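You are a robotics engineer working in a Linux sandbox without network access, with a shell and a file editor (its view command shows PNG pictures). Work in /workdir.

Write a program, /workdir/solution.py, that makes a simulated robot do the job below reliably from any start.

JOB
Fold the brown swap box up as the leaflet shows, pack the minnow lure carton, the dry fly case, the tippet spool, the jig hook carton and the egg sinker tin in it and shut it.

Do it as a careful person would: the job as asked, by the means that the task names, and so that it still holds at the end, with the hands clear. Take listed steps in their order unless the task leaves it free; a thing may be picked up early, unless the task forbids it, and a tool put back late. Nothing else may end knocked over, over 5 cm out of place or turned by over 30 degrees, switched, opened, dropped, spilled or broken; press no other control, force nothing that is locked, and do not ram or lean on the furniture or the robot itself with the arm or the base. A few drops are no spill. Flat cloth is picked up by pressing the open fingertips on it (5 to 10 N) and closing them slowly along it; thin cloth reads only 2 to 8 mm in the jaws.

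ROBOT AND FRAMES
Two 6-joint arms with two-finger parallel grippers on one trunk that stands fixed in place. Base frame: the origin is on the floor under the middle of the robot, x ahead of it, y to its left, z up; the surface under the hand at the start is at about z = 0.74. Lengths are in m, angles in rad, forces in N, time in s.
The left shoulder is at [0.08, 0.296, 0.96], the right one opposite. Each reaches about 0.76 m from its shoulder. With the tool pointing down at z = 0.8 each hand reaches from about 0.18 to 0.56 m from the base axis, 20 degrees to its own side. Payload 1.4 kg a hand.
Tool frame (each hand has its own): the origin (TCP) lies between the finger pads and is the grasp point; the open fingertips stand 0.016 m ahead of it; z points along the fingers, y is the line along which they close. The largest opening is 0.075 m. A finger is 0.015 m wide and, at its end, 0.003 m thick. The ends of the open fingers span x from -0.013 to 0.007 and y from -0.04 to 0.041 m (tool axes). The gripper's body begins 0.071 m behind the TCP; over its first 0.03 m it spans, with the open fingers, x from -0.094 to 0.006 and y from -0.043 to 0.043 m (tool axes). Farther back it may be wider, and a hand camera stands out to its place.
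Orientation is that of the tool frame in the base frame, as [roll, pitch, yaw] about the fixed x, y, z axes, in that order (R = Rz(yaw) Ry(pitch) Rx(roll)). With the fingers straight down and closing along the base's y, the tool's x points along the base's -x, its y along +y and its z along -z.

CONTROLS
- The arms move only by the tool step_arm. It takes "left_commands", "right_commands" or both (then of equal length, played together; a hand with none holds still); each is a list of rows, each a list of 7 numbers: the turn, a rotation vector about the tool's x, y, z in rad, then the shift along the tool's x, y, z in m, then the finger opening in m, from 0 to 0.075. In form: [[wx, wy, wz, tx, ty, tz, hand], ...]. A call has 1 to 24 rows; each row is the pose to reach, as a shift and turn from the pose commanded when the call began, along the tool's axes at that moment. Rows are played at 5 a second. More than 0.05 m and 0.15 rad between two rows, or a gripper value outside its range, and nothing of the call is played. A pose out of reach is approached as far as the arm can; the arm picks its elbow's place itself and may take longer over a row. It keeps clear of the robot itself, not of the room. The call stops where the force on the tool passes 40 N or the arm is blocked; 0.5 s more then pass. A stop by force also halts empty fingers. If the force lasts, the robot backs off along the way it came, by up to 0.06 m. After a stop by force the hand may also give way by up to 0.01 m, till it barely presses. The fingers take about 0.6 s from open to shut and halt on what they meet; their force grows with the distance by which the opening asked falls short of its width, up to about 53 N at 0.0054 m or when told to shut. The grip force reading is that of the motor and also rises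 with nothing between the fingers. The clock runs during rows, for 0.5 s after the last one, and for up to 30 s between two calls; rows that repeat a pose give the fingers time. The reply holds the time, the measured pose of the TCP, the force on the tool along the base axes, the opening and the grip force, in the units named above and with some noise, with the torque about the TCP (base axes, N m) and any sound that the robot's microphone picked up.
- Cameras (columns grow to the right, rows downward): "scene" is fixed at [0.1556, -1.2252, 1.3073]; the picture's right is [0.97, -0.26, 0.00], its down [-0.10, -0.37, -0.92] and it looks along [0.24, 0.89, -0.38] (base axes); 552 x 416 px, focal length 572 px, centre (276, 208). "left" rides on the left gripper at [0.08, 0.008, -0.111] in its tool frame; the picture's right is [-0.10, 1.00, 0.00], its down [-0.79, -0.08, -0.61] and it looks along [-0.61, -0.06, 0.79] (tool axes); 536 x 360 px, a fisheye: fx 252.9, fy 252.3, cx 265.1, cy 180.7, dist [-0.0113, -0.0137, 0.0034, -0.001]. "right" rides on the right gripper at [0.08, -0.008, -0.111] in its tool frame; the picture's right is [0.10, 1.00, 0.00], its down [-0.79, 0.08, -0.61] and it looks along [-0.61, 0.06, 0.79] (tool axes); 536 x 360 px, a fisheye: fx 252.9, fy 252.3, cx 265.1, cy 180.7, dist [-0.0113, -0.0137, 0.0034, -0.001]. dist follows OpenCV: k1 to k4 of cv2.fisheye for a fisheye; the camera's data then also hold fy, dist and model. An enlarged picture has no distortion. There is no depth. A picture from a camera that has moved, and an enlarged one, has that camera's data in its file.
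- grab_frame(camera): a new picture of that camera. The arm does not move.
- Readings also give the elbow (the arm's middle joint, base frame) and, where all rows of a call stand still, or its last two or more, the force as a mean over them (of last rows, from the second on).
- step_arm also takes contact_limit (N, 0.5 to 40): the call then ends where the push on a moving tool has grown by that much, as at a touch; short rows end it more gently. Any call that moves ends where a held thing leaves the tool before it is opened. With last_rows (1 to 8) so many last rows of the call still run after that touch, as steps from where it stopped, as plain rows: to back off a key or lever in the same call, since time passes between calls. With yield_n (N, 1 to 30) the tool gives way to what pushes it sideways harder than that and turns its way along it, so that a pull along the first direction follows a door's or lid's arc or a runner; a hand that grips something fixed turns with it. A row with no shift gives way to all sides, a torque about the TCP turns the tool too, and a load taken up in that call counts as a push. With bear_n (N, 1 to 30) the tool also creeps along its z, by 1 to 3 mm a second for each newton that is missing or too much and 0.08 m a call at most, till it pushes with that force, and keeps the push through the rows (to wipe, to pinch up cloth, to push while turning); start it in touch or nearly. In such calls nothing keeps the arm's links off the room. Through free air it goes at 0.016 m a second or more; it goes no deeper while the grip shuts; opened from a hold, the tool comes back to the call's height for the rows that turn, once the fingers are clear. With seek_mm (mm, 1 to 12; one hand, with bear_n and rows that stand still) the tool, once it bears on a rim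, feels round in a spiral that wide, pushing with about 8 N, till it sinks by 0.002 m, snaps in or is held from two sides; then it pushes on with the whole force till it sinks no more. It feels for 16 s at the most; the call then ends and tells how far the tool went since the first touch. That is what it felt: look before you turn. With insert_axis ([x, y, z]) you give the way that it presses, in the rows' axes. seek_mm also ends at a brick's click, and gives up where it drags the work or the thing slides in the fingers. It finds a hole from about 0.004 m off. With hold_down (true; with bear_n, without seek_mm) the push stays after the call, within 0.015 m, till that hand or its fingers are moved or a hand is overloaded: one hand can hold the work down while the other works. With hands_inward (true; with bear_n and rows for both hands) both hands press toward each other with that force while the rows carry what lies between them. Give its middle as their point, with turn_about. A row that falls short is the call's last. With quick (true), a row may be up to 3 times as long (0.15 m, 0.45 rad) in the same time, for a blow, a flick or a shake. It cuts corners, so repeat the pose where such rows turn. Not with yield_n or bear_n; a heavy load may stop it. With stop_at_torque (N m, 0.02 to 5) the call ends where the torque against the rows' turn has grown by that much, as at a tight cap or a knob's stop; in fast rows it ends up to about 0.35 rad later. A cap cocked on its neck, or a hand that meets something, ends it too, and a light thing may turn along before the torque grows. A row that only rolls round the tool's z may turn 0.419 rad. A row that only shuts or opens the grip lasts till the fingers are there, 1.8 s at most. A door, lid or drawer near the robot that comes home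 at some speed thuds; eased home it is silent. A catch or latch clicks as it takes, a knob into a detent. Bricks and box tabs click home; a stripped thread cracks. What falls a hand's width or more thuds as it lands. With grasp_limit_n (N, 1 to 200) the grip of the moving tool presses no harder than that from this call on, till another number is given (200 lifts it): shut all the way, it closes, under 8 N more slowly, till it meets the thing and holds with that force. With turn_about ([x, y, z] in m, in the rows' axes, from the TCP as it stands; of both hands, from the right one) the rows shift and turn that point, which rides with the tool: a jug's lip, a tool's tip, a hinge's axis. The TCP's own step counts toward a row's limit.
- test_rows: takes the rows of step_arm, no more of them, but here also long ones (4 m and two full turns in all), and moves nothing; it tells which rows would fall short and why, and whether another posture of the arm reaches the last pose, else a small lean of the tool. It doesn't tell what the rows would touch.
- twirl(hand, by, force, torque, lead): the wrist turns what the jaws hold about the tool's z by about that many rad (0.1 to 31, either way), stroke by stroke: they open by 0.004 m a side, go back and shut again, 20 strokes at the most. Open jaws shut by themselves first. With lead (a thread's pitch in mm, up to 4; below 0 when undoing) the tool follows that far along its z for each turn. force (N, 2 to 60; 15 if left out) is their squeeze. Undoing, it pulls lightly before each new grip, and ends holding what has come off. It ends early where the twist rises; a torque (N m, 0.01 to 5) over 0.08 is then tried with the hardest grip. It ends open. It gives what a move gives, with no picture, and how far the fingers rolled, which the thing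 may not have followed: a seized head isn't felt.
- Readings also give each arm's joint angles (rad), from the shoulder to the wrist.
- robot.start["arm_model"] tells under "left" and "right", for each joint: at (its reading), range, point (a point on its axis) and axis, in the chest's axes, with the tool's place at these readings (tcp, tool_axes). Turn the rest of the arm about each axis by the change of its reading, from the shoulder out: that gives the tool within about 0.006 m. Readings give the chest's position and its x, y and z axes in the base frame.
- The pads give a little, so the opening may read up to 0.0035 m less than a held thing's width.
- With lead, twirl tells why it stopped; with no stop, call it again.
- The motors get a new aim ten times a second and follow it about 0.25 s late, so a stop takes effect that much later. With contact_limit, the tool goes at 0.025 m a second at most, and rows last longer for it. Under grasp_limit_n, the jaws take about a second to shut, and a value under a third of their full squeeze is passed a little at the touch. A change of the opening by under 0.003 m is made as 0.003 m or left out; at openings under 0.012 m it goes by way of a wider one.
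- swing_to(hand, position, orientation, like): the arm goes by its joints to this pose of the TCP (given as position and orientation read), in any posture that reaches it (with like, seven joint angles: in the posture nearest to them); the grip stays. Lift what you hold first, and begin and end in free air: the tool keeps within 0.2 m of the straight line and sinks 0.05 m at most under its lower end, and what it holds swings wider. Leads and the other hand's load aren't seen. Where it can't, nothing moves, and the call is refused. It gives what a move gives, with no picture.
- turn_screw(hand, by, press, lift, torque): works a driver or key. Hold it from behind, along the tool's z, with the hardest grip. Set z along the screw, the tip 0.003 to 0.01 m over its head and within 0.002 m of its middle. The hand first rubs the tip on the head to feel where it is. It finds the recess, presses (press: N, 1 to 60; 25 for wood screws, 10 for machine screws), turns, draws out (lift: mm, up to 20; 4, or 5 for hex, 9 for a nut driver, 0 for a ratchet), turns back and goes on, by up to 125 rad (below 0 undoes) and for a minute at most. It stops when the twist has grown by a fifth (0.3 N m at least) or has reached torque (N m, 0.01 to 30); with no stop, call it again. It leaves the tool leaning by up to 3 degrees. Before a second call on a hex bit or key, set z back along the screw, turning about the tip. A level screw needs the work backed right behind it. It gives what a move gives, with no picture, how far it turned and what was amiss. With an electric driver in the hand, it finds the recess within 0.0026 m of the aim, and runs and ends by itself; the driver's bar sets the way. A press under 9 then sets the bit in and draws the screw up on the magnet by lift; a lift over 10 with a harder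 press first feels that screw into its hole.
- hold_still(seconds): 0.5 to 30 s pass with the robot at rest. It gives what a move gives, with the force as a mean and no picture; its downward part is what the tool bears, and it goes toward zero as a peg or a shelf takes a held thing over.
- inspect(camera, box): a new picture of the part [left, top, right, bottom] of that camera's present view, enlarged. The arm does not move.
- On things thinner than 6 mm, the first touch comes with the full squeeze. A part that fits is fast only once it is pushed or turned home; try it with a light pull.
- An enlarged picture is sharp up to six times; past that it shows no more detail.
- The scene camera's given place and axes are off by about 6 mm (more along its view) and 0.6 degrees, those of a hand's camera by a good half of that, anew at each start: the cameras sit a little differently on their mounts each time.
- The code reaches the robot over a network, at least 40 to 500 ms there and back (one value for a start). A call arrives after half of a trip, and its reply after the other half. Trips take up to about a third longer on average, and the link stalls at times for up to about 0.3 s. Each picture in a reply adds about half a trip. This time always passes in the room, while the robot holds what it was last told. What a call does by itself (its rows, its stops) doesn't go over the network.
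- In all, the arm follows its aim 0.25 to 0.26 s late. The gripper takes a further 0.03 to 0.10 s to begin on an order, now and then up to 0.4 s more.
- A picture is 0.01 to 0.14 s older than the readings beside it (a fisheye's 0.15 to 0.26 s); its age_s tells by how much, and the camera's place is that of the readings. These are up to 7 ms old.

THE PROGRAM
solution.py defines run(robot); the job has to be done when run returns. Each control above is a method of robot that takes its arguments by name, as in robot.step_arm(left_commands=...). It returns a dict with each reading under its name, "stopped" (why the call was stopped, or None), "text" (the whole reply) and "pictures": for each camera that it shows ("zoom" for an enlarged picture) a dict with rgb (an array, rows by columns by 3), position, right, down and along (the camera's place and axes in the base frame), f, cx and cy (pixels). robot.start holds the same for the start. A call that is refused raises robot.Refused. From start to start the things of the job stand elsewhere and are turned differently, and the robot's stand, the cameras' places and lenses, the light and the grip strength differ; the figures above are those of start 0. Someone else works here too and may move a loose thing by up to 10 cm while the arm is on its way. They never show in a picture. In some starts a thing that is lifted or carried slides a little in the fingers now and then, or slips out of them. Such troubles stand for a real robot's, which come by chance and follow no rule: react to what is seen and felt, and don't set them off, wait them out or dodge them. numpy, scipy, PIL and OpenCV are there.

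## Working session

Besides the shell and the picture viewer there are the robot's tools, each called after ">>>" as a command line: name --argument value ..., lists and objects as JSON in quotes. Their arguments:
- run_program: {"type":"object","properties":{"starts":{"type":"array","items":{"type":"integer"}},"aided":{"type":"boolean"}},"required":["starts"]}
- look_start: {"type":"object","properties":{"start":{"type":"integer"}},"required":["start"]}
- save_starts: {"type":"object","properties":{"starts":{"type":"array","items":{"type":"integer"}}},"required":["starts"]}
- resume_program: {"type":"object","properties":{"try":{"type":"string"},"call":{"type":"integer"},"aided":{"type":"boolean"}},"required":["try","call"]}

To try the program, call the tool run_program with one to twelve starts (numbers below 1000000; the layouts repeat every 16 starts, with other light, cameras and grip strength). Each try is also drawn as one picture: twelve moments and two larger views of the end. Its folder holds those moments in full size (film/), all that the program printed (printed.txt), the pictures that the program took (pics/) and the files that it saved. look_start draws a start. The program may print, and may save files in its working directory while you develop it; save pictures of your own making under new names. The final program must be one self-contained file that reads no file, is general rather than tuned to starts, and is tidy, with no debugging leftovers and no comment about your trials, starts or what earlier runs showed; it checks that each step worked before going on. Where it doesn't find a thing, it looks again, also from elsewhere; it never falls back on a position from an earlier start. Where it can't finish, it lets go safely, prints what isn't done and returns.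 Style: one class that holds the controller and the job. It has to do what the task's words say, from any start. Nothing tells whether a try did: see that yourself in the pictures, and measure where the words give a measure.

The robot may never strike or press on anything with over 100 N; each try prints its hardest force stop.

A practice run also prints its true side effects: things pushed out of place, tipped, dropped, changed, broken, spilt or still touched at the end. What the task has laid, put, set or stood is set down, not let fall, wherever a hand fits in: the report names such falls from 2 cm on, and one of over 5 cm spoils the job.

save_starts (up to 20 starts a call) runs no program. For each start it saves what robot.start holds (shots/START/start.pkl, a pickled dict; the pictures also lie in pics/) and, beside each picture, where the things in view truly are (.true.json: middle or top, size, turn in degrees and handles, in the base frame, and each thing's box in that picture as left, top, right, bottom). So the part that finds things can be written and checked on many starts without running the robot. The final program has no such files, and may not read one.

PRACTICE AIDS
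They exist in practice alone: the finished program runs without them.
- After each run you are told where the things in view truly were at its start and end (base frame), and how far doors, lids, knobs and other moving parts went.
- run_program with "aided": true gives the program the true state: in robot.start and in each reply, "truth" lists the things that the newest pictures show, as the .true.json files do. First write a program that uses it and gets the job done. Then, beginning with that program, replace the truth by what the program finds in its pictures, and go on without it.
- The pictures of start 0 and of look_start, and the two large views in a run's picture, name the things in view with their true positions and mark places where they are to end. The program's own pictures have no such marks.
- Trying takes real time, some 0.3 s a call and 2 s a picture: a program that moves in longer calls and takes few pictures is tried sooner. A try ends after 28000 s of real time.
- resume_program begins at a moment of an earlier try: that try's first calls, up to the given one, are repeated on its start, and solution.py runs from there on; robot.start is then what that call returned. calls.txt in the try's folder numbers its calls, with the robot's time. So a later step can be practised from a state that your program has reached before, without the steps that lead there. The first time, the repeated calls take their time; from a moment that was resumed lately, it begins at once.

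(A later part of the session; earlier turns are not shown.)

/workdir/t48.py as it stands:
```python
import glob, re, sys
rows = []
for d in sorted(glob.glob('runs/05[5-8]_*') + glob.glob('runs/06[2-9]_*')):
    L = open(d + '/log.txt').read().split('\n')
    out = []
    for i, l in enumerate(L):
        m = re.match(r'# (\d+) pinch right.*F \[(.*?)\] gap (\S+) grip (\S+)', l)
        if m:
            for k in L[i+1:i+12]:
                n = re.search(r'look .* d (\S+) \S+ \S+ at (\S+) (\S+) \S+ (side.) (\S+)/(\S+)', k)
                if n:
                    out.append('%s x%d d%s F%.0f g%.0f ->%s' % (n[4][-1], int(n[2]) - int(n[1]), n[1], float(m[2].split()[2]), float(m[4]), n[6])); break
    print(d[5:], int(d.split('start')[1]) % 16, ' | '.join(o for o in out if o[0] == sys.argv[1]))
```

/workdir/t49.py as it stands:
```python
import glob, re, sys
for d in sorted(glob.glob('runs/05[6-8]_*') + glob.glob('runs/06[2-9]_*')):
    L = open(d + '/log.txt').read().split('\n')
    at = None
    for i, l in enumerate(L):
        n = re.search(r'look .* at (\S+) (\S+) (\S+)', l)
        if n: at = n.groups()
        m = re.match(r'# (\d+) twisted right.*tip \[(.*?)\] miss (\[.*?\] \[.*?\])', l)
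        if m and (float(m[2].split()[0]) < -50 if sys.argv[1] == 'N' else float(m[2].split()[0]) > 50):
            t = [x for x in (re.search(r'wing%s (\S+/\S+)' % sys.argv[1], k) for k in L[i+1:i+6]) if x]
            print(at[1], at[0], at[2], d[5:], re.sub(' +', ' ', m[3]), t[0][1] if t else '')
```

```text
truly, at the start (base frame, m): brown swap box middle [0.35, -0.19, 0.741], turned -180.0 degrees; minnow lure carton middle [0.455, 0.13, 0.76], turned -90.0 degrees; brown swap box inside top [0.35, -0.192, 0.743], turned -180.0 degrees; dry fly case middle [0.37, 0.17, 0.757], turned -90.0 degrees; tippet spool middle [0.452, 0.041, 0.757], turned 84.0 degrees; jig hook carton middle [0.37, 0.078, 0.757], turned -90.0 degrees; egg sinker tin middle [0.266, 0.142, 0.758], turned 81.0 degrees; swap goods board middle [0.35, 0.13, 0.744], turned -90.0 degrees; brown swap box front wall middle [0.35, -0.087, 0.741], turned to -0.0 degrees (shut 90.0, open 0.0); brown swap box wall top middle [0.35, -0.062, 0.741], turned to -0.0 degrees (shut 90.0, open 0.0); brown swap box inner wall middle [0.35, -0.038, 0.741], turned to 0.0 degrees (shut 90.0, open 0.0); brown swap box right front ear middle [0.227, -0.085, 0.741], turned to -0.0 degrees (shut 90.0, open 0.0); brown swap box right side middle [0.227, -0.19, 0.741], turned to 0.0 degrees (shut 90.0, open 0.0); brown swap box left front ear middle [0.473, -0.085, 0.741], turned to -0.0 degrees (shut 90.0, open 0.0); brown swap box left side middle [0.473, -0.19, 0.741], turned to 0.0 degrees (shut 90.0, open 0.0); brown swap box back wall middle [0.35, -0.294, 0.741], turned to -0.0 degrees (shut 90.0, open 0.0)
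truly, at the end (base frame, m): brown swap box middle [0.399, -0.166, 0.741], turned 175.0 degrees; brown swap box inside top [0.399, -0.168, 0.743], turned 175.0 degrees; brown swap box right back ear middle [0.316, -0.238, 0.763], turned to 89.3 degrees (shut 90.0, open 0.0); brown swap box back wall middle [0.393, -0.248, 0.763], turned to 87.0 degrees (shut 90.0, open 0.0); brown swap box lid middle [0.399, -0.173, 0.785], turned to 92.8 degrees (shut 90.0, open 0.0); brown swap box right lid wing middle [0.302, -0.162, 0.768], turned to 87.5 degrees (shut 90.0, open 0.0); brown swap box right side middle [0.298, -0.158, 0.763], turned to 89.8 degrees (shut 90.0, open 0.0); swap goods board middle [0.35, 0.13, 0.744], turned -90.0 degrees; brown swap box left side middle [0.501, -0.174, 0.763], turned to 89.1 degrees (shut 90.0, open 0.0); brown swap box wall top middle [0.406, -0.088, 0.785], turned to 80.7 degrees (shut 90.0, open 0.0); box leaflet middle [0.643, -0.231, 0.873], turned -89.0 degrees; brown swap box lid flap middle [0.405, -0.096, 0.768], turned to 86.6 degrees (shut 90.0, open 0.0); brown swap box right front ear middle [0.331, -0.082, 0.763], turned to 89.6 degrees (shut 90.0, open 0.0); brown swap box inner wall middle [0.405, -0.091, 0.765], turned to 98.2 degrees (shut 90.0, open 0.0); brown swap box front wall middle [0.406, -0.084, 0.763], turned to 89.4 degrees (shut 90.0, open 0.0)
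truly, parts that move: brown swap box front wall turns from 90 (shut) to 0 (open) degrees: -0 at the start, -1.1 to 90.8 on the way, 89.4 at the end; brown swap box wall top turns from 90 (shut) to 0 (open) degrees: -0 at the start, -0 to 97.4 on the way, 80.7 at the end; brown swap box inner wall turns from 90 (shut) to 0 (open) degrees: 0 at the start, 0 to 108.4 on the way, 98.2 at the end; brown swap box right front ear turns from 90 (shut) to 0 (open) degrees: -0 at the start, -9.7 to 154.3 on the way, 89.6 at the end; brown swap box right side turns from 90 (shut) to 0 (open) degrees: 0 at the start, 0 to 139 on the way, 89.8 at the end; brown swap box left front ear turns from 90 (shut) to 0 (open) degrees: -0 at the start, -22.7 to 148.3 on the way, 89.5 at the end; brown swap box left side turns from 90 (shut) to 0 (open) degrees: 0 at the start, 0 to 144.1 on the way, 89.1 at the end; brown swap box back wall turns from 90 (shut) to 0 (open) degrees: -0 at the start, -0 to 90.8 on the way, 87 at the end

start 77: the program ran to its end; ended at 1396 s after 731 calls; force stops 0; side effects: none; picture: runs/064_start77/film.png
truly, at the start (base frame, m): brown swap box middle [0.45, -0.14, 0.741], turned -180.0 degrees; minnow lure carton middle [0.564, 0.178, 0.76], turned -90.0 degrees; brown swap box inside top [0.45, -0.142, 0.743], turned -180.0 degrees; dry fly case middle [0.479, 0.217, 0.757], turned -90.0 degrees; tippet spool middle [0.342, 0.274, 0.756], turned -146.0 degrees; jig hook carton middle [0.48, 0.125, 0.757], turned -90.0 degrees; egg sinker tin middle [0.314, 0.184, 0.757], turned -112.0 degrees; brown swap box right side middle [0.327, -0.14, 0.741], turned to 0.0 degrees (shut 90.0, open 0.0); brown swap box right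 front ear middle [0.327, -0.035, 0.741], turned to -0.0 degrees (shut 90.0, open 0.0); swap goods board middle [0.459, 0.177, 0.744], turned -90.0 degrees; brown swap box front wall middle [0.45, -0.037, 0.741], turned to -0.0 degrees (shut 90.0, open 0.0); brown swap box right back ear middle [0.327, -0.243, 0.741], turned to 0.0 degrees (shut 90.0, open 0.0); brown swap box wall top middle [0.45, -0.012, 0.741], turned to -0.0 degrees (shut 90.0, open 0.0); brown swap box inner wall middle [0.45, 0.012, 0.741], turned to 0.0 degrees (shut 90.0, open 0.0); brown swap box back wall middle [0.45, -0.244, 0.741], turned to -0.0 degrees (shut 90.0, open 0.0); brown swap box right lid wing middle [0.337, -0.344, 0.741], turned to 0.0 degrees (shut 90.0, open 0.0)
truly, at the end (base frame, m): brown swap box middle [0.411, -0.115, 0.741], turned 173.0 degrees; brown swap box inside top [0.41, -0.116, 0.743], turned 173.0 degrees; brown swap box right back ear middle [0.324, -0.183, 0.763], turned to 89.3 degrees (shut 90.0, open 0.0); brown swap box back wall middle [0.4, -0.197, 0.763], turned to 87.0 degrees (shut 90.0, open 0.0); swap goods board middle [0.46, 0.177, 0.744], turned -90.0 degrees; brown swap box lid middle [0.41, -0.122, 0.784], turned to 93.0 degrees (shut 90.0, open 0.0); brown swap box right lid wing middle [0.313, -0.107, 0.768], turned to 87.5 degrees (shut 90.0, open 0.0); brown swap box right side middle [0.31, -0.102, 0.763], turned to 89.9 degrees (shut 90.0, open 0.0)
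truly, parts that move: brown swap box right side turns from 90 (shut) to 0 (open) degrees: 0 at the start, 0 to 138.4 on the way, 89.9 at the end; brown swap box right front ear turns from 90 (shut) to 0 (open) degrees: -0 at the start, -8.4 to 152.8 on the way, 89.5 at the end; brown swap box front wall turns from 90 (shut) to 0 (open) degrees: -0 at the start, -0.6 to 90.8 on the way, 89.4 at the end; brown swap box right back ear turns from 90 (shut) to 0 (open) degrees: 0 at the start, -8.4 to 151.2 on the way, 89.3 at the end; brown swap box wall top turns from 90 (shut) to 0 (open) degrees: -0 at the start, -0 to 97 on the way, 83 at the end; brown swap box inner wall turns from 90 (shut) to 0 (open) degrees: 0 at the start, 0 to 107 on the way, 96 at the end; brown swap box back wall turns from 90 (shut) to 0 (open) degrees: -0 at the start, -0 to 90.6 on the way, 87 at the end; brown swap box right lid wing turns from 90 (shut) to 0 (open) degrees: 0 at the start, -0.9 to 146.5 on the way, 87.5 at the end

start 79: the program ran to its end; ended at 1361 s after 720 calls; force stops 1, the hardest at 40 N; side effects: none; picture: runs/064_start79/film.png
truly, at the start (base frame, m): brown swap box middle [0.4, -0.09, 0.741], turned -180.0 degrees; minnow lure carton middle [0.505, 0.23, 0.76], turned -90.0 degrees; brown swap box inside top [0.4, -0.092, 0.743], turned -180.0 degrees; dry fly case middle [0.42, 0.27, 0.757], turned -90.0 degrees; tippet spool middle [0.49, 0.136, 0.757], turned 102.0 degrees; jig hook carton middle [0.42, 0.178, 0.757], turned -90.0 degrees; egg sinker tin middle [0.339, 0.27, 0.758], turned 23.0 degrees; swap goods board middle [0.4, 0.23, 0.744], turned -90.0 degrees; brown swap box right side middle [0.277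, -0.09, 0.741], turned to 0.0 degrees (shut 90.0, open 0.0); brown swap box right front ear middle [0.277, 0.015, 0.741], turned to -0.0 degrees (shut 90.0, open 0.0); brown swap box right back ear middle [0.277, -0.193, 0.741], turned to 0.0 degrees (shut 90.0, open 0.0); brown swap box front wall middle [0.4, 0.013, 0.741], turned to -0.0 degrees (shut 90.0, open 0.0); brown swap box wall top middle [0.4, 0.038, 0.741], turned to -0.0 degrees (shut 90.0, open 0.0); brown swap box back wall middle [0.4, -0.194, 0.741], turned to -0.0 degrees (shut 90.0, open 0.0); brown swap box inner wall middle [0.4, 0.062, 0.741], turned to 0.0 degrees (shut 90.0, open 0.0); brown swap box right lid wing middle [0.287, -0.294, 0.741], turned to 0.0 degrees (shut 90.0, open 0.0)
truly, at the end (base frame, m): brown swap box middle [0.416, -0.096, 0.741], turned -178.0 degrees; brown swap box inside top [0.416, -0.098, 0.743], turned -178.0 degrees; swap goods board middle [0.4, 0.23, 0.744], turned -90.0 degrees; brown swap box right back ear middle [0.342, -0.177, 0.763], turned to 89.4 degrees (shut 90.0, open 0.0); brown swap box back wall middle [0.419, -0.179, 0.763], turned to 87.0 degrees (shut 90.0, open 0.0); brown swap box right lid wing middle [0.319, -0.104, 0.768], turned to 87.7 degrees (shut 90.0, open 0.0); brown swap box lid middle [0.417, -0.104, 0.785], turned to 92.9 degrees (shut 90.0, open 0.0); brown swap box right side middle [0.315, -0.099, 0.763], turned to 90.5 degrees (shut 90.0, open 0.0)
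truly, parts that move: brown swap box right side turns from 90 (shut) to 0 (open) degrees: 0 at the start, 0 to 138.1 on the way, 90.5 at the end; brown swap box right front ear turns from 90 (shut) to 0 (open) degrees: -0 at the start, -7.8 to 157.2 on the way, 89.6 at the end; brown swap box right back ear turns from 90 (shut) to 0 (open) degrees: 0 at the start, -7.8 to 148.3 on the way, 89.4 at the end; brown swap box front wall turns from 90 (shut) to 0 (open) degrees: -0 at the start, -0.5 to 90.9 on the way, 89.4 at the end; brown swap box wall top turns from 90 (shut) to 0 (open) degrees: -0 at the start, -0 to 97.7 on the way, 83.1 at the end; brown swap box back wall turns from 90 (shut) to 0 (open) degrees: -0 at the start, -0 to 90.6 on the way, 87 at the end; brown swap box inner wall turns from 90 (shut) to 0 (open) degrees: 0 at the start, 0 to 107.7 on the way, 95.9 at the end; brown swap box right lid wing turns from 90 (shut) to 0 (open) degrees: 0 at the start, 0 to 147.2 on the way, 87.7 at the end

start 81: the program ran to its end; ended at 1620 s after 891 calls; force stops 0; side effects: none; picture: runs/064_start81/film.png
truly, at the start (base frame, m): brown swap box middle [0.5, -0.24, 0.741], turned -180.0 degrees; minnow lure carton middle [0.605, 0.08, 0.76], turned -90.0 degrees; brown swap box inside top [0.5, -0.242, 0.743], turned -180.0 degrees; dry fly case middle [0.52, 0.12, 0.757], turned -90.0 degrees; tippet spool middle [0.373, 0.18, 0.756], turned 121.0 degrees; jig hook carton middle [0.52, 0.028, 0.757], turned -90.0 degrees; egg sinker tin middle [0.409, 0.077, 0.758], turned -174.0 degrees; brown swap box right side middle [0.377, -0.24, 0.741], turned to 0.0 degrees (shut 90.0, open 0.0); brown swap box right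 front ear middle [0.377, -0.135, 0.741], turned to -0.0 degrees (shut 90.0, open 0.0); brown swap box front wall middle [0.5, -0.137, 0.741], turned to -0.0 degrees (shut 90.0, open 0.0); brown swap box right back ear middle [0.377, -0.343, 0.741], turned to 0.0 degrees (shut 90.0, open 0.0); brown swap box wall top middle [0.5, -0.112, 0.741], turned to -0.0 degrees (shut 90.0, open 0.0); brown swap box inner wall middle [0.5, -0.088, 0.741], turned to 0.0 degrees (shut 90.0, open 0.0); swap goods board middle [0.5, 0.08, 0.744], turned -90.0 degrees; brown swap box back wall middle [0.5, -0.344, 0.741], turned to -0.0 degrees (shut 90.0, open 0.0); brown swap box right lid wing middle [0.387, -0.444, 0.741], turned to 0.0 degrees (shut 90.0, open 0.0)
truly, at the end (base frame, m): brown swap box middle [0.38, -0.174, 0.741], turned 173.0 degrees; brown swap box inside top [0.38, -0.176, 0.743], turned 173.0 degrees; brown swap box back wall middle [0.371, -0.257, 0.763], turned to 87.0 degrees (shut 90.0, open 0.0); brown swap box right back ear middle [0.295, -0.243, 0.763], turned to 89.4 degrees (shut 90.0, open 0.0); brown swap box lid middle [0.38, -0.182, 0.785], turned to 92.8 degrees (shut 90.0, open 0.0); brown swap box right lid wing middle [0.283, -0.167, 0.768], turned to 87.8 degrees (shut 90.0, open 0.0); brown swap box right side middle [0.28, -0.163, 0.763], turned to 90.4 degrees (shut 90.0, open 0.0); brown swap box left side middle [0.482, -0.186, 0.763], turned to 89.1 degrees (shut 90.0, open 0.0); brown swap box wall top middle [0.39, -0.096, 0.785], turned to 83.6 degrees (shut 90.0, open 0.0); brown swap box lid flap middle [0.389, -0.105, 0.768], turned to 86.6 degrees (shut 90.0, open 0.0); brown swap box inner wall middle [0.389, -0.1,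 0.764], turned to 95.4 degrees (shut 90.0, open 0.0); brown swap box right front ear middle [0.316, -0.088, 0.763], turned to 89.6 degrees (shut 90.0, open 0.0); brown swap box front wall middle [0.39, -0.093, 0.763], turned to 89.3 degrees (shut 90.0, open 0.0)
truly, parts that move: brown swap box right side turns from 90 (shut) to 0 (open) degrees: 0 at the start, 0 to 142 on the way, 90.4 at the end; brown swap box right front ear turns from 90 (shut) to 0 (open) degrees: -0 at the start, -17.1 to 156.3 on the way, 89.6 at the end; brown swap box front wall turns from 90 (shut) to 0 (open) degrees: -0 at the start, -1.4 to 91.4 on the way, 89.3 at the end; brown swap box right back ear turns from 90 (shut) to 0 (open) degrees: 0 at the start, -17.1 to 155.8 on the way, 89.4 at the end; brown swap box wall top turns from 90 (shut) to 0 (open) degrees: -0 at the start, -0.2 to 98.3 on the way, 83.6 at the end; brown swap box inner wall turns from 90 (shut) to 0 (open) degrees: 0 at the start, 0 to 107.3 on the way, 95.4 at the end; brown swap box back wall turns from 90 (shut) to 0 (open) degrees: -0 at the start, -0.5 to 90.7 on the way, 87 at the end; brown swap box right lid wing turns from 90 (shut) to 0 (open) degrees: 0 at the start, 0 to 147.8 on the way, 87.8 at the end

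start 82: the program ran to its end; ended at 1408 s after 782 calls; force stops 1, the hardest at 40 N; side effects: none; picture: runs/064_start82/film.png
truly, at the start (base frame, m): brown swap box middle [0.35, -0.09, 0.741], turned -180.0 degrees; minnow lure carton middle [0.469, 0.232, 0.76], turned -86.0 degrees; brown swap box inside top [0.35, -0.092, 0.743], turned -180.0 degrees; dry fly case middle [0.382, 0.267, 0.757], turned -86.0 degrees; tippet spool middle [0.298, 0.292, 0.757], turned 106.0 degrees; jig hook carton middle [0.388, 0.175, 0.757], turned -86.0 degrees; egg sinker tin middle [0.462, 0.125, 0.755], turned -76.0 degrees; brown swap box right side middle [0.227, -0.09, 0.741], turned to 0.0 degrees (shut 90.0, open 0.0); brown swap box right front ear middle [0.227, 0.015, 0.741], turned to -0.0 degrees (shut 90.0, open 0.0); swap goods board middle [0.364, 0.225, 0.744], turned -86.0 degrees; brown swap box front wall middle [0.35, 0.013, 0.741], turned to -0.0 degrees (shut 90.0, open 0.0); brown swap box wall top middle [0.35, 0.038, 0.741], turned to -0.0 degrees (shut 90.0, open 0.0); brown swap box inner wall middle [0.35, 0.062, 0.741], turned to 0.0 degrees (shut 90.0, open 0.0); brown swap box right back ear middle [0.227, -0.193, 0.741], turned to 0.0 degrees (shut 90.0, open 0.0); brown swap box back wall middle [0.35, -0.194, 0.741], turned to -0.0 degrees (shut 90.0, open 0.0); brown swap box left side middle [0.473, -0.09, 0.741], turned to 0.0 degrees (shut 90.0, open 0.0)
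truly, at the end (base frame, m): brown swap box middle [0.412, -0.101, 0.741], turned 179.0 degrees; brown swap box inside top [0.412, -0.102, 0.743], turned 179.0 degrees; swap goods board middle [0.364, 0.225, 0.744], turned -86.0 degrees; brown swap box right back ear middle [0.333, -0.178, 0.763], turned to 89.3 degrees (shut 90.0, open 0.0); brown swap box back wall middle [0.41, -0.183, 0.763], turned to 87.0 degrees (shut 90.0, open 0.0); brown swap box right lid wing middle [0.314, -0.103, 0.768], turned to 87.6 degrees (shut 90.0, open 0.0); brown swap box lid middle [0.412, -0.108, 0.785], turned to 92.9 degrees (shut 90.0, open 0.0); brown swap box right side middle [0.31, -0.099, 0.763], turned to 90.2 degrees (shut 90.0, open 0.0)
truly, parts that move: brown swap box right side turns from 90 (shut) to 0 (open) degrees: 0 at the start, 0 to 138.5 on the way, 90.2 at the end; brown swap box right front ear turns from 90 (shut) to 0 (open) degrees: -0 at the start, -8.6 to 157.3 on the way, 89.6 at the end; brown swap box front wall turns from 90 (shut) to 0 (open) degrees: -0 at the start, -0.4 to 90.9 on the way, 89.4 at the end; brown swap box wall top turns from 90 (shut) to 0 (open) degrees: -0 at the start, -0 to 97.7 on the way, 83.1 at the end; brown swap box inner wall turns from 90 (shut) to 0 (open) degrees: 0 at the start, 0 to 108.9 on the way, 95.9 at the end; brown swap box right back ear turns from 90 (shut) to 0 (open) degrees: 0 at the start, -8.6 to 151.4 on the way, 89.3 at the end; brown swap box back wall turns from 90 (shut) to 0 (open) degrees: -0 at the start, -0.3 to 90.6 on the way, 87 at the end; brown swap box left side turns from 90 (shut) to 0 (open) degrees: 0 at the start, 0 to 146.5 on the way, 88.6 at the end

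start 86: the program ran to its end; ended at 1303 s after 761 calls; force stops 0; side effects: none; picture: runs/064_start86/film.png
truly, at the start (base frame, m): brown swap box middle [0.45, -0.14, 0.741], turned -180.0 degrees; minnow lure carton middle [0.559, 0.173, 0.76], turned -91.0 degrees; brown swap box inside top [0.45, -0.142, 0.743], turned -180.0 degrees; dry fly case middle [0.474, 0.213, 0.757], turned -91.0 degrees; tippet spool middle [0.317, 0.251, 0.757], turned -160.0 degrees; jig hook carton middle [0.473, 0.121, 0.757], turned -91.0 degrees; egg sinker tin middle [0.552, 0.266, 0.758], turned 179.0 degrees; brown swap box right front ear middle [0.327, -0.035, 0.741], turned to -0.0 degrees (shut 90.0, open 0.0); brown swap box right side middle [0.327, -0.14, 0.741], turned to 0.0 degrees (shut 90.0, open 0.0); brown swap box right back ear middle [0.327, -0.243, 0.741], turned to 0.0 degrees (shut 90.0, open 0.0); brown swap box front wall middle [0.45, -0.037, 0.741], turned to -0.0 degrees (shut 90.0, open 0.0); brown swap box wall top middle [0.45, -0.012, 0.741], turned to -0.0 degrees (shut 90.0, open 0.0); brown swap box inner wall middle [0.45, 0.012, 0.741], turned to 0.0 degrees (shut 90.0, open 0.0); brown swap box back wall middle [0.45, -0.244, 0.741], turned to -0.0 degrees (shut 90.0, open 0.0); brown swap box right lid wing middle [0.337, -0.344, 0.741], turned to 0.0 degrees (shut 90.0, open 0.0); brown swap box left front ear middle [0.573, -0.035, 0.741], turned to -0.0 degrees (shut 90.0, open 0.0)
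truly, at the end (base frame, m): brown swap box middle [0.412, -0.088, 0.741], turned -178.0 degrees; brown swap box inside top [0.412, -0.089, 0.743], turned -178.0 degrees; brown swap box right back ear middle [0.337, -0.169, 0.763], turned to 89.3 degrees (shut 90.0, open 0.0); brown swap box back wall middle [0.414, -0.17, 0.763], turned to 87.0 degrees (shut 90.0, open 0.0); swap goods board middle [0.454, 0.174, 0.744], turned -91.0 degrees; brown swap box right lid wing middle [0.314, -0.095, 0.768], turned to 87.5 degrees (shut 90.0, open 0.0); brown swap box lid middle [0.412, -0.095, 0.785], turned to 92.8 degrees (shut 90.0, open 0.0); brown swap box right side middle [0.31, -0.091, 0.763], turned to 89.7 degrees (shut 90.0, open 0.0)
truly, parts that move: brown swap box right front ear turns from 90 (shut) to 0 (open) degrees: -0 at the start, -8.8 to 157 on the way, 89.5 at the end; brown swap box right side turns from 90 (shut) to 0 (open) degrees: 0 at the start, 0 to 138.6 on the way, 89.7 at the end; brown swap box right back ear turns from 90 (shut) to 0 (open) degrees: 0 at the start, -8.8 to 147.8 on the way, 89.3 at the end; brown swap box front wall turns from 90 (shut) to 0 (open) degrees: -0 at the start, -0.7 to 90.9 on the way, 89.4 at the end; brown swap box wall top turns from 90 (shut) to 0 (open) degrees: -0 at the start, -0 to 97.2 on the way, 82.6 at the end; brown swap box inner wall turns from 90 (shut) to 0 (open) degrees: 0 at the start, 0 to 106.8 on the way, 96.4 at the end; brown swap box back wall turns from 90 (shut) to 0 (open) degrees: -0 at the start, -0.3 to 90.6 on the way, 87 at the end; brown swap box right lid wing turns from 90 (shut) to 0 (open) degrees: 0 at the start, -0.9 to 146.5 on the way, 87.5 at the end

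start 87: the program ran to its end; ended at 1623 s after 817 calls; force stops 0; side effects: none; picture: runs/064_start87/film.png
truly, at the start (base frame, m): brown swap box middle [0.35, -0.24, 0.741], turned -180.0 degrees; minnow lure carton middle [0.454, 0.071, 0.76], turned -95.0 degrees; brown swap box inside top [0.35, -0.242, 0.743], turned -180.0 degrees; dry fly case middle [0.372, 0.118, 0.757], turned -95.0 degrees; tippet spool middle [0.208, 0.151, 0.756], turned -29.0 degrees; jig hook carton middle [0.365, 0.027, 0.757], turned -95.0 degrees; egg sinker tin middle [0.294, -0.01, 0.758], turned 167.0 degrees; swap goods board middle [0.349, 0.08, 0.744], turned -95.0 degrees; brown swap box front wall middle [0.35, -0.137, 0.741], turned to -0.0 degrees (shut 90.0, open 0.0); brown swap box right front ear middle [0.227, -0.135, 0.741], turned to -0.0 degrees (shut 90.0, open 0.0); brown swap box wall top middle [0.35, -0.112, 0.741], turned to -0.0 degrees (shut 90.0, open 0.0); brown swap box right side middle [0.227, -0.24, 0.741], turned to 0.0 degrees (shut 90.0, open 0.0); brown swap box inner wall middle [0.35, -0.088, 0.741], turned to 0.0 degrees (shut 90.0, open 0.0); brown swap box right back ear middle [0.227, -0.343, 0.741], turned to 0.0 degrees (shut 90.0, open 0.0); brown swap box back wall middle [0.35, -0.344, 0.741], turned to -0.0 degrees (shut 90.0, open 0.0); brown swap box left front ear middle [0.473, -0.135, 0.741], turned to -0.0 degrees (shut 90.0, open 0.0)
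truly, at the end (base frame, m): brown swap box middle [0.385, -0.156, 0.741], turned 169.0 degrees; brown swap box inside top [0.385, -0.158, 0.743], turned 169.0 degrees; brown swap box back wall middle [0.37, -0.238, 0.763], turned to 87.0 degrees (shut 90.0, open 0.0); brown swap box right back ear middle [0.295, -0.219, 0.763], turned to 89.4 degrees (shut 90.0, open 0.0); brown swap box lid middle [0.384, -0.163, 0.785], turned to 92.8 degrees (shut 90.0, open 0.0); brown swap box right lid wing middle [0.289, -0.142, 0.768], turned to 87.9 degrees (shut 90.0, open 0.0); brown swap box right side middle [0.285, -0.137, 0.763], turned to 89.1 degrees (shut 90.0, open 0.0); brown swap box left side middle [0.485, -0.176, 0.763], turned to 89.1 degrees (shut 90.0, open 0.0); swap goods board middle [0.349, 0.08, 0.744], turned -95.0 degrees; box leaflet middle [0.653, -0.26, 0.873], turned -97.0 degrees; brown swap box wall top middle [0.4, -0.079, 0.785], turned to 80.8 degrees (shut 90.0, open 0.0); brown swap box lid flap middle [0.399, -0.087, 0.768], turned to 86.7 degrees (shut 90.0, open 0.0); brown swap box inner wall middle [0.4, -0.083, 0.765], turned to 98.1 degrees (shut 90.0, open 0.0); brown swap box right front ear middle [0.327, -0.065, 0.763], turned to 89.5 degrees (shut 90.0, open 0.0)
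truly, parts that move: brown swap box front wall turns from 90 (shut) to 0 (open) degrees: -0 at the start, -0.6 to 90.9 on the way, 89.4 at the end; brown swap box right front ear turns from 90 (shut) to 0 (open) degrees: -0 at the start, -11.3 to 157 on the way, 89.5 at the end; brown swap box wall top turns from 90 (shut) to 0 (open) degrees: -0 at the start, -0 to 96.7 on the way, 80.8 at the end; brown swap box right side turns from 90 (shut) to 0 (open) degrees: 0 at the start, 0 to 139.7 on the way, 89.1 at the end; brown swap box inner wall turns from 90 (shut) to 0 (open) degrees: 0 at the start, 0 to 105.8 on the way, 98.1 at the end; brown swap box right back ear turns from 90 (shut) to 0 (open) degrees: 0 at the start, -11.3 to 152.1 on the way, 89.4 at the end; brown swap box back wall turns from 90 (shut) to 0 (open) degrees: -0 at the start, -0.2 to 90.6 on the way, 87 at the end; brown swap box left front ear turns from 90 (shut) to 0 (open) degrees: -0 at the start, -27.3 to 152.9 on the way, 89.5 at the end

start 88: the program ran to its end; ended at 1570 s after 743 calls; force stops 0; side effects: none; picture: runs/064_start88/film.png
truly, at the start (base frame, m): brown swap box middle [0.5, -0.24, 0.741], turned -180.0 degrees; minnow lure carton middle [0.606, 0.083, 0.76], turned -87.0 degrees; brown swap box inside top [0.5, -0.242, 0.743], turned -180.0 degrees; dry fly case middle [0.519, 0.118, 0.757], turned -87.0 degrees; tippet spool middle [0.438, 0.162, 0.757], turned 106.0 degrees; jig hook carton middle [0.524, 0.027, 0.757], turned -87.0 degrees; egg sinker tin middle [0.459, -0.011, 0.758], turned 98.0 degrees; brown swap box right front ear middle [0.377, -0.135, 0.741], turned to -0.0 degrees (shut 90.0, open 0.0);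 brown swap box right side middle [0.377, -0.24, 0.741], turned to 0.0 degrees (shut 90.0, open 0.0); brown swap box front wall middle [0.5, -0.137, 0.741], turned to -0.0 degrees (shut 90.0, open 0.0); brown swap box wall top middle [0.5, -0.112, 0.741], turned to -0.0 degrees (shut 90.0, open 0.0); brown swap box right back ear middle [0.377, -0.343, 0.741], turned to 0.0 degrees (shut 90.0, open 0.0); brown swap box inner wall middle [0.5, -0.088, 0.741], turned to 0.0 degrees (shut 90.0, open 0.0); brown swap box back wall middle [0.5, -0.344, 0.741], turned to -0.0 degrees (shut 90.0, open 0.0); brown swap box right lid wing middle [0.387, -0.444, 0.741], turned to 0.0 degrees (shut 90.0, open 0.0); brown swap box left front ear middle [0.623, -0.135, 0.741], turned to -0.0 degrees (shut 90.0, open 0.0)
truly, at the end (base frame, m): brown swap box middle [0.39, -0.169, 0.741], turned 171.0 degrees; brown swap box inside top [0.39, -0.17, 0.743], turned 171.0 degrees; brown swap box back wall middle [0.378, -0.251, 0.763], turned to 87.0 degrees (shut 90.0, open 0.0); brown swap box right back ear middle [0.302, -0.235, 0.763], turned to 89.3 degrees (shut 90.0, open 0.0); brown swap box lid middle [0.389, -0.176, 0.785], turned to 92.8 degrees (shut 90.0, open 0.0); brown swap box right lid wing middle [0.293, -0.158, 0.768], turned to 87.7 degrees (shut 90.0, open 0.0); brown swap box right side middle [0.289, -0.154, 0.763], turned to 89.3 degrees (shut 90.0, open 0.0); brown swap box left side middle [0.491, -0.184, 0.763], turned to 89.1 degrees (shut 90.0, open 0.0); brown swap box wall top middle [0.402, -0.091, 0.785], turned to 80.6 degrees (shut 90.0, open 0.0); brown swap box lid flap middle [0.4, -0.099, 0.768], turned to 86.6 degrees (shut 90.0, open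 0.0); brown swap box inner wall middle [0.401, -0.095, 0.765], turned to 98.3 degrees (shut 90.0, open 0.0); brown swap box right front ear middle [0.328, -0.08, 0.763], turned to 89.5 degrees (shut 90.0, open 0.0); brown swap box front wall middle [0.402, -0.088, 0.763], turned to 89.4 degrees (shut 90.0, open 0.0)
truly, parts that move: brown swap box right front ear turns from 90 (shut) to 0 (open) degrees: -0 at the start, -11.2 to 153.4 on the way, 89.5 at the end; brown swap box right side turns from 90 (shut) to 0 (open) degrees: 0 at the start, 0 to 139.7 on the way, 89.3 at the end; brown swap box front wall turns from 90 (shut) to 0 (open) degrees: -0 at the start, -1.2 to 90.9 on the way, 89.4 at the end; brown swap box wall top turns from 90 (shut) to 0 (open) degrees: -0 at the start, -0 to 96.6 on the way, 80.6 at the end; brown swap box right back ear turns from 90 (shut) to 0 (open) degrees: 0 at the start, -11.2 to 153.1 on the way, 89.3 at the end; brown swap box inner wall turns from 90 (shut) to 0 (open) degrees: 0 at the start, 0 to 107.4 on the way, 98.3 at the end; brown swap box back wall turns from 90 (shut) to 0 (open) degrees: -0 at the start, -0.5 to 90.6 on the way, 87 at the end; brown swap box right lid wing turns from 90 (shut) to 0 (open) degrees: 0 at the start, -0.8 to 147.2 on the way, 87.7 at the end

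start 94: the program ran to its end; ended at 1902 s after 1118 calls; force stops 0; side effects: none; picture: runs/064_start94/film.png
truly, at the start (base frame, m): brown swap box middle [0.45, -0.29, 0.741], turned -180.0 degrees; minnow lure carton middle [0.566, 0.007, 0.76], turned -100.0 degrees; brown swap box inside top [0.45, -0.292, 0.743], turned -180.0 degrees; dry fly case middle [0.488, 0.06, 0.757], turned -100.0 degrees; tippet spool middle [0.401, -0.023, 0.757], turned 109.0 degrees; jig hook carton middle [0.473, -0.031, 0.757], turned -100.0 degrees; egg sinker tin middle [0.313, 0.052, 0.755], turned 3.0 degrees; brown swap box right side middle [0.327, -0.29, 0.741], turned to 0.0 degrees (shut 90.0, open 0.0); brown swap box right front ear middle [0.327, -0.185, 0.741], turned to -0.0 degrees (shut 90.0, open 0.0); brown swap box right back ear middle [0.327, -0.393, 0.741], turned to 0.0 degrees (shut 90.0, open 0.0); brown swap box front wall middle [0.45, -0.187, 0.741], turned to -0.0 degrees (shut 90.0, open 0.0); brown swap box wall top middle [0.45, -0.162, 0.741], turned to -0.0 degrees (shut 90.0, open 0.0); brown swap box inner wall middle [0.45, -0.138, 0.741], turned to 0.0 degrees (shut 90.0, open 0.0); brown swap box back wall middle [0.45, -0.394, 0.741], turned to -0.0 degrees (shut 90.0, open 0.0); brown swap box right lid wing middle [0.337, -0.494, 0.741], turned to 0.0 degrees (shut 90.0, open 0.0); brown swap box left side middle [0.573, -0.29, 0.741], turned to 0.0 degrees (shut 90.0, open 0.0)
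truly, at the end (base frame, m): brown swap box middle [0.353, -0.217, 0.741], turned 162.0 degrees; brown swap box inside top [0.353, -0.218, 0.743], turned 162.0 degrees; brown swap box back wall middle [0.328, -0.296, 0.763], turned to 87.0 degrees (shut 90.0, open 0.0); brown swap box right back ear middle [0.256, -0.268, 0.763], turned to 89.3 degrees (shut 90.0, open 0.0); brown swap box lid middle [0.351, -0.224, 0.784], turned to 93.0 degrees (shut 90.0, open 0.0); brown swap box right lid wing middle [0.259, -0.191, 0.768], turned to 87.6 degrees (shut 90.0, open 0.0); brown swap box left side middle [0.45, -0.248, 0.763], turned to 89.1 degrees (shut 90.0, open 0.0); brown swap box right side middle [0.256, -0.186, 0.763], turned to 89.2 degrees (shut 90.0, open 0.0); brown swap box wall top middle [0.377, -0.142, 0.785], turned to 82.0 degrees (shut 90.0, open 0.0); brown swap box lid flap middle [0.375, -0.15, 0.767], turned to 86.4 degrees (shut 90.0, open 0.0); brown swap box inner wall middle [0.376, -0.146, 0.764], turned to 96.9 degrees (shut 90.0, open 0.0); brown swap box front wall middle [0.378, -0.139, 0.763], turned to 89.4 degrees (shut 90.0, open 0.0); brown swap box right front ear middle [0.306, -0.119, 0.763], turned to 89.5 degrees (shut 90.0, open 0.0)
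truly, parts that move: brown swap box right side turns from 90 (shut) to 0 (open) degrees: 0 at the start, 0 to 140.8 on the way, 89.2 at the end; brown swap box right front ear turns from 90 (shut) to 0 (open) degrees: -0 at the start, -13.4 to 155.3 on the way, 89.5 at the end; brown swap box right back ear turns from 90 (shut) to 0 (open) degrees: 0 at the start, -13.4 to 144 on the way, 89.3 at the end; brown swap box front wall turns from 90 (shut) to 0 (open) degrees: -0 at the start, -1.2 to 90.8 on the way, 89.4 at the end; brown swap box wall top turns from 90 (shut) to 0 (open) degrees: -0 at the start, -0.1 to 96.5 on the way, 82 at the end; brown swap box inner wall turns from 90 (shut) to 0 (open) degrees: 0 at the start, 0 to 106.3 on the way, 96.9 at the end; brown swap box back wall turns from 90 (shut) to 0 (open) degrees: -0 at the start, -0.6 to 90.6 on the way, 87 at the end; brown swap box right lid wing turns from 90 (shut) to 0 (open) degrees: 0 at the start, -1.3 to 146.9 on the way, 87.6 at the end
```

```bash
cd /workdir; cp -r src bak/src_064; for s in 60 63 73 74 77 79 81 82 86 87 88 94; do echo "=== $s: $(tail -1 runs/064_start$s/printed.txt | cut -c1-80)  $(grep MARK runs/064_start$s/log.txt | awk '{printf "%s ", $3}')"; grep -E "TROUBLE|out of reach|thud|span 110|blocked|aside" runs/064_start$s/log.txt | cut -c1-190; done; python3 t48.py F | grep 064_ | cut -c1-200;  python3 t48.py N | grep 064_ | cut -c1-200; python3 t49.py N | grep 064_
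```

```text
=== 60:   1 234 305 382 439 516 700 758 
=== 63:   1 249 318 394 449 518 669 727 
=== 73:   1 259 416 514 567 630 820 889 
  remark TROUBLE the left hand has no room to work
=== 74:   1 228 405 478 532 628 803 869 
=== 77:   1 224 293 369 429 495 661 731 
=== 79:   1 219 288 369 425 507 664 720 
=== 81:   1 269 395 474 539 606 828 891 
=== 82:   1 236 359 434 490 558 724 782 
=== 86:   1 220 315 396 452 528 699 761 
=== 87:   1 244 400 475 532 599 755 817 
=== 88:   1 239 310 385 444 516 688 743 
=== 94:   1 250 379 463 532 600 1065 1118 
  remark TROUBLE the egg sinker tin does not go in
064_start60 12 F x400 d1 F24 g11 ->11 | F x402 d0 F22 g10 ->23
064_start63 15 F x395 d2 F23 g0 ->3 | F x396 d-2 F21 g0 ->5 | F x396 d-11 F20 g6 ->15
064_start73 9 F x353 d1 F20 g12 ->11 | F x354 d-10 F16 g5 ->15 | F x344 d-9 F18 g6 ->16
064_start74 10 F x350 d1 F22 g12 ->11 | F x351 d-12 F18 g7 ->16
064_start77 13 F x409 d-1 F23 g13 ->10 | F x408 d-10 F22 g8 ->19
064_start79 15 F x394 d1 F23 g14 ->10 | F x395 d1 F20 g11 ->22
064_start81 1 F x385 d1 F21 g14 ->11 | F x385 d-14 F16 g4 ->17
064_start82 2 F x350 d2 F23 g14 ->12 | F x351 d1 F23 g9 ->24
064_start86 6 F x409 d1 F24 g15 ->11 | F x410 d1 F21 g10 ->23
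064_start87 7 F x350 d0 F22 g16 ->11 | F x350 d1 F22 g10 ->23
064_start88 8 F x396 d-1 F18 g10 ->8 | F x395 d2 F22 g9 ->19
064_start94 14 F x379 d2 F25 g15 ->11 | F x381 d2 F24 g8 ->23
064_start60 12 N x494 d-1 F26 g11 ->12 | N x494 d-1 F26 g9 ->22
064_start63 15 N x398 d-1 F27 g15 ->11 | N x398 d-2 F26 g10 ->23
064_start73 9 N x402 d-1 F23 g12 ->11 | N x401 d9 F26 g5 ->18
064_start74 10 N x389 d1 F24 g10 ->8 | N x390 d-1 F22 g8 ->22
064_start77 13 N x447 d-1 F25 g17 ->12 | N x446 d-0 F25 g9 ->22
064_start79 15 N x395 d-1 F27 g14 ->11 | N x394 d-1 F25 g10 ->24
064_start81 1 N x487 d-2 F24 g16 ->11 | N x487 d-2 F25 g9 ->22
064_start82 2 N x398 d-1 F27 g15 ->11 | N x398 d-2 F29 g11 ->23
064_start86 6 N x441 d-1 F25 g13 ->11 | N x441 d-1 F25 g12 ->22
064_start87 7 N x404 d-2 F26 g14 ->12 | N x402 d-0 F24 g10 ->22
064_start88 8 N x492 d-2 F26 g16 ->11 | N x490 d-1 F25 g9 ->23
064_start94 14 N x460 d-0 F28 g13 ->11 | N x460 d-0 F27 g11 ->22
-178 431 -50 064_start60 [-1.9 -0.2 -1. ] [ 0. -0.1 1.5] 89/88
-112 414 -48 064_start63 [-0.7 -0. -1. ] [-0.6 -0.7 2.1] 89/88
-181 394 -50 064_start73 [-1.9 0.9 -0.3] [ 0.2 -0.1 1.7] 88/88
-133 399 -70 064_start74 [-0.4 1.5 0.7] [ 0.1 -0.7 2.1] 87/88
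-102 407 -49 064_start77 [-0.5 -0.9 -1.1] [-0.1 -0.7 2. ] 90/88
-83 413 -49 064_start79 [-1.9 -0.9 -0.9] [-0.4 -0.7 1.9] 88/88
-186 412 -50 064_start81 [-2. 0.3 -0.7] [ 0.2 -0.5 1.3] 90/88
-108 399 -39 064_start82 [-1.1 0.6 -0.6] [-0.6 -0.6 1.5] 88/88
-96 435 -49 064_start86 [-0.1 -1.2 -0.3] [-0.4 -0.5 1.6] 89/88
-182 398 -50 064_start87 [-2.4 0.8 -1.4] [0.2 0. 1.9] 87/88
-178 409 -49 064_start88 [ 0.2 -0.4 0.5] [-0. -0.6 1.5] 83/88
-230 404 -50 064_start94 [ 2. -0.9 -1. ] [-0.3 -0.6 2. ] 89/88
```

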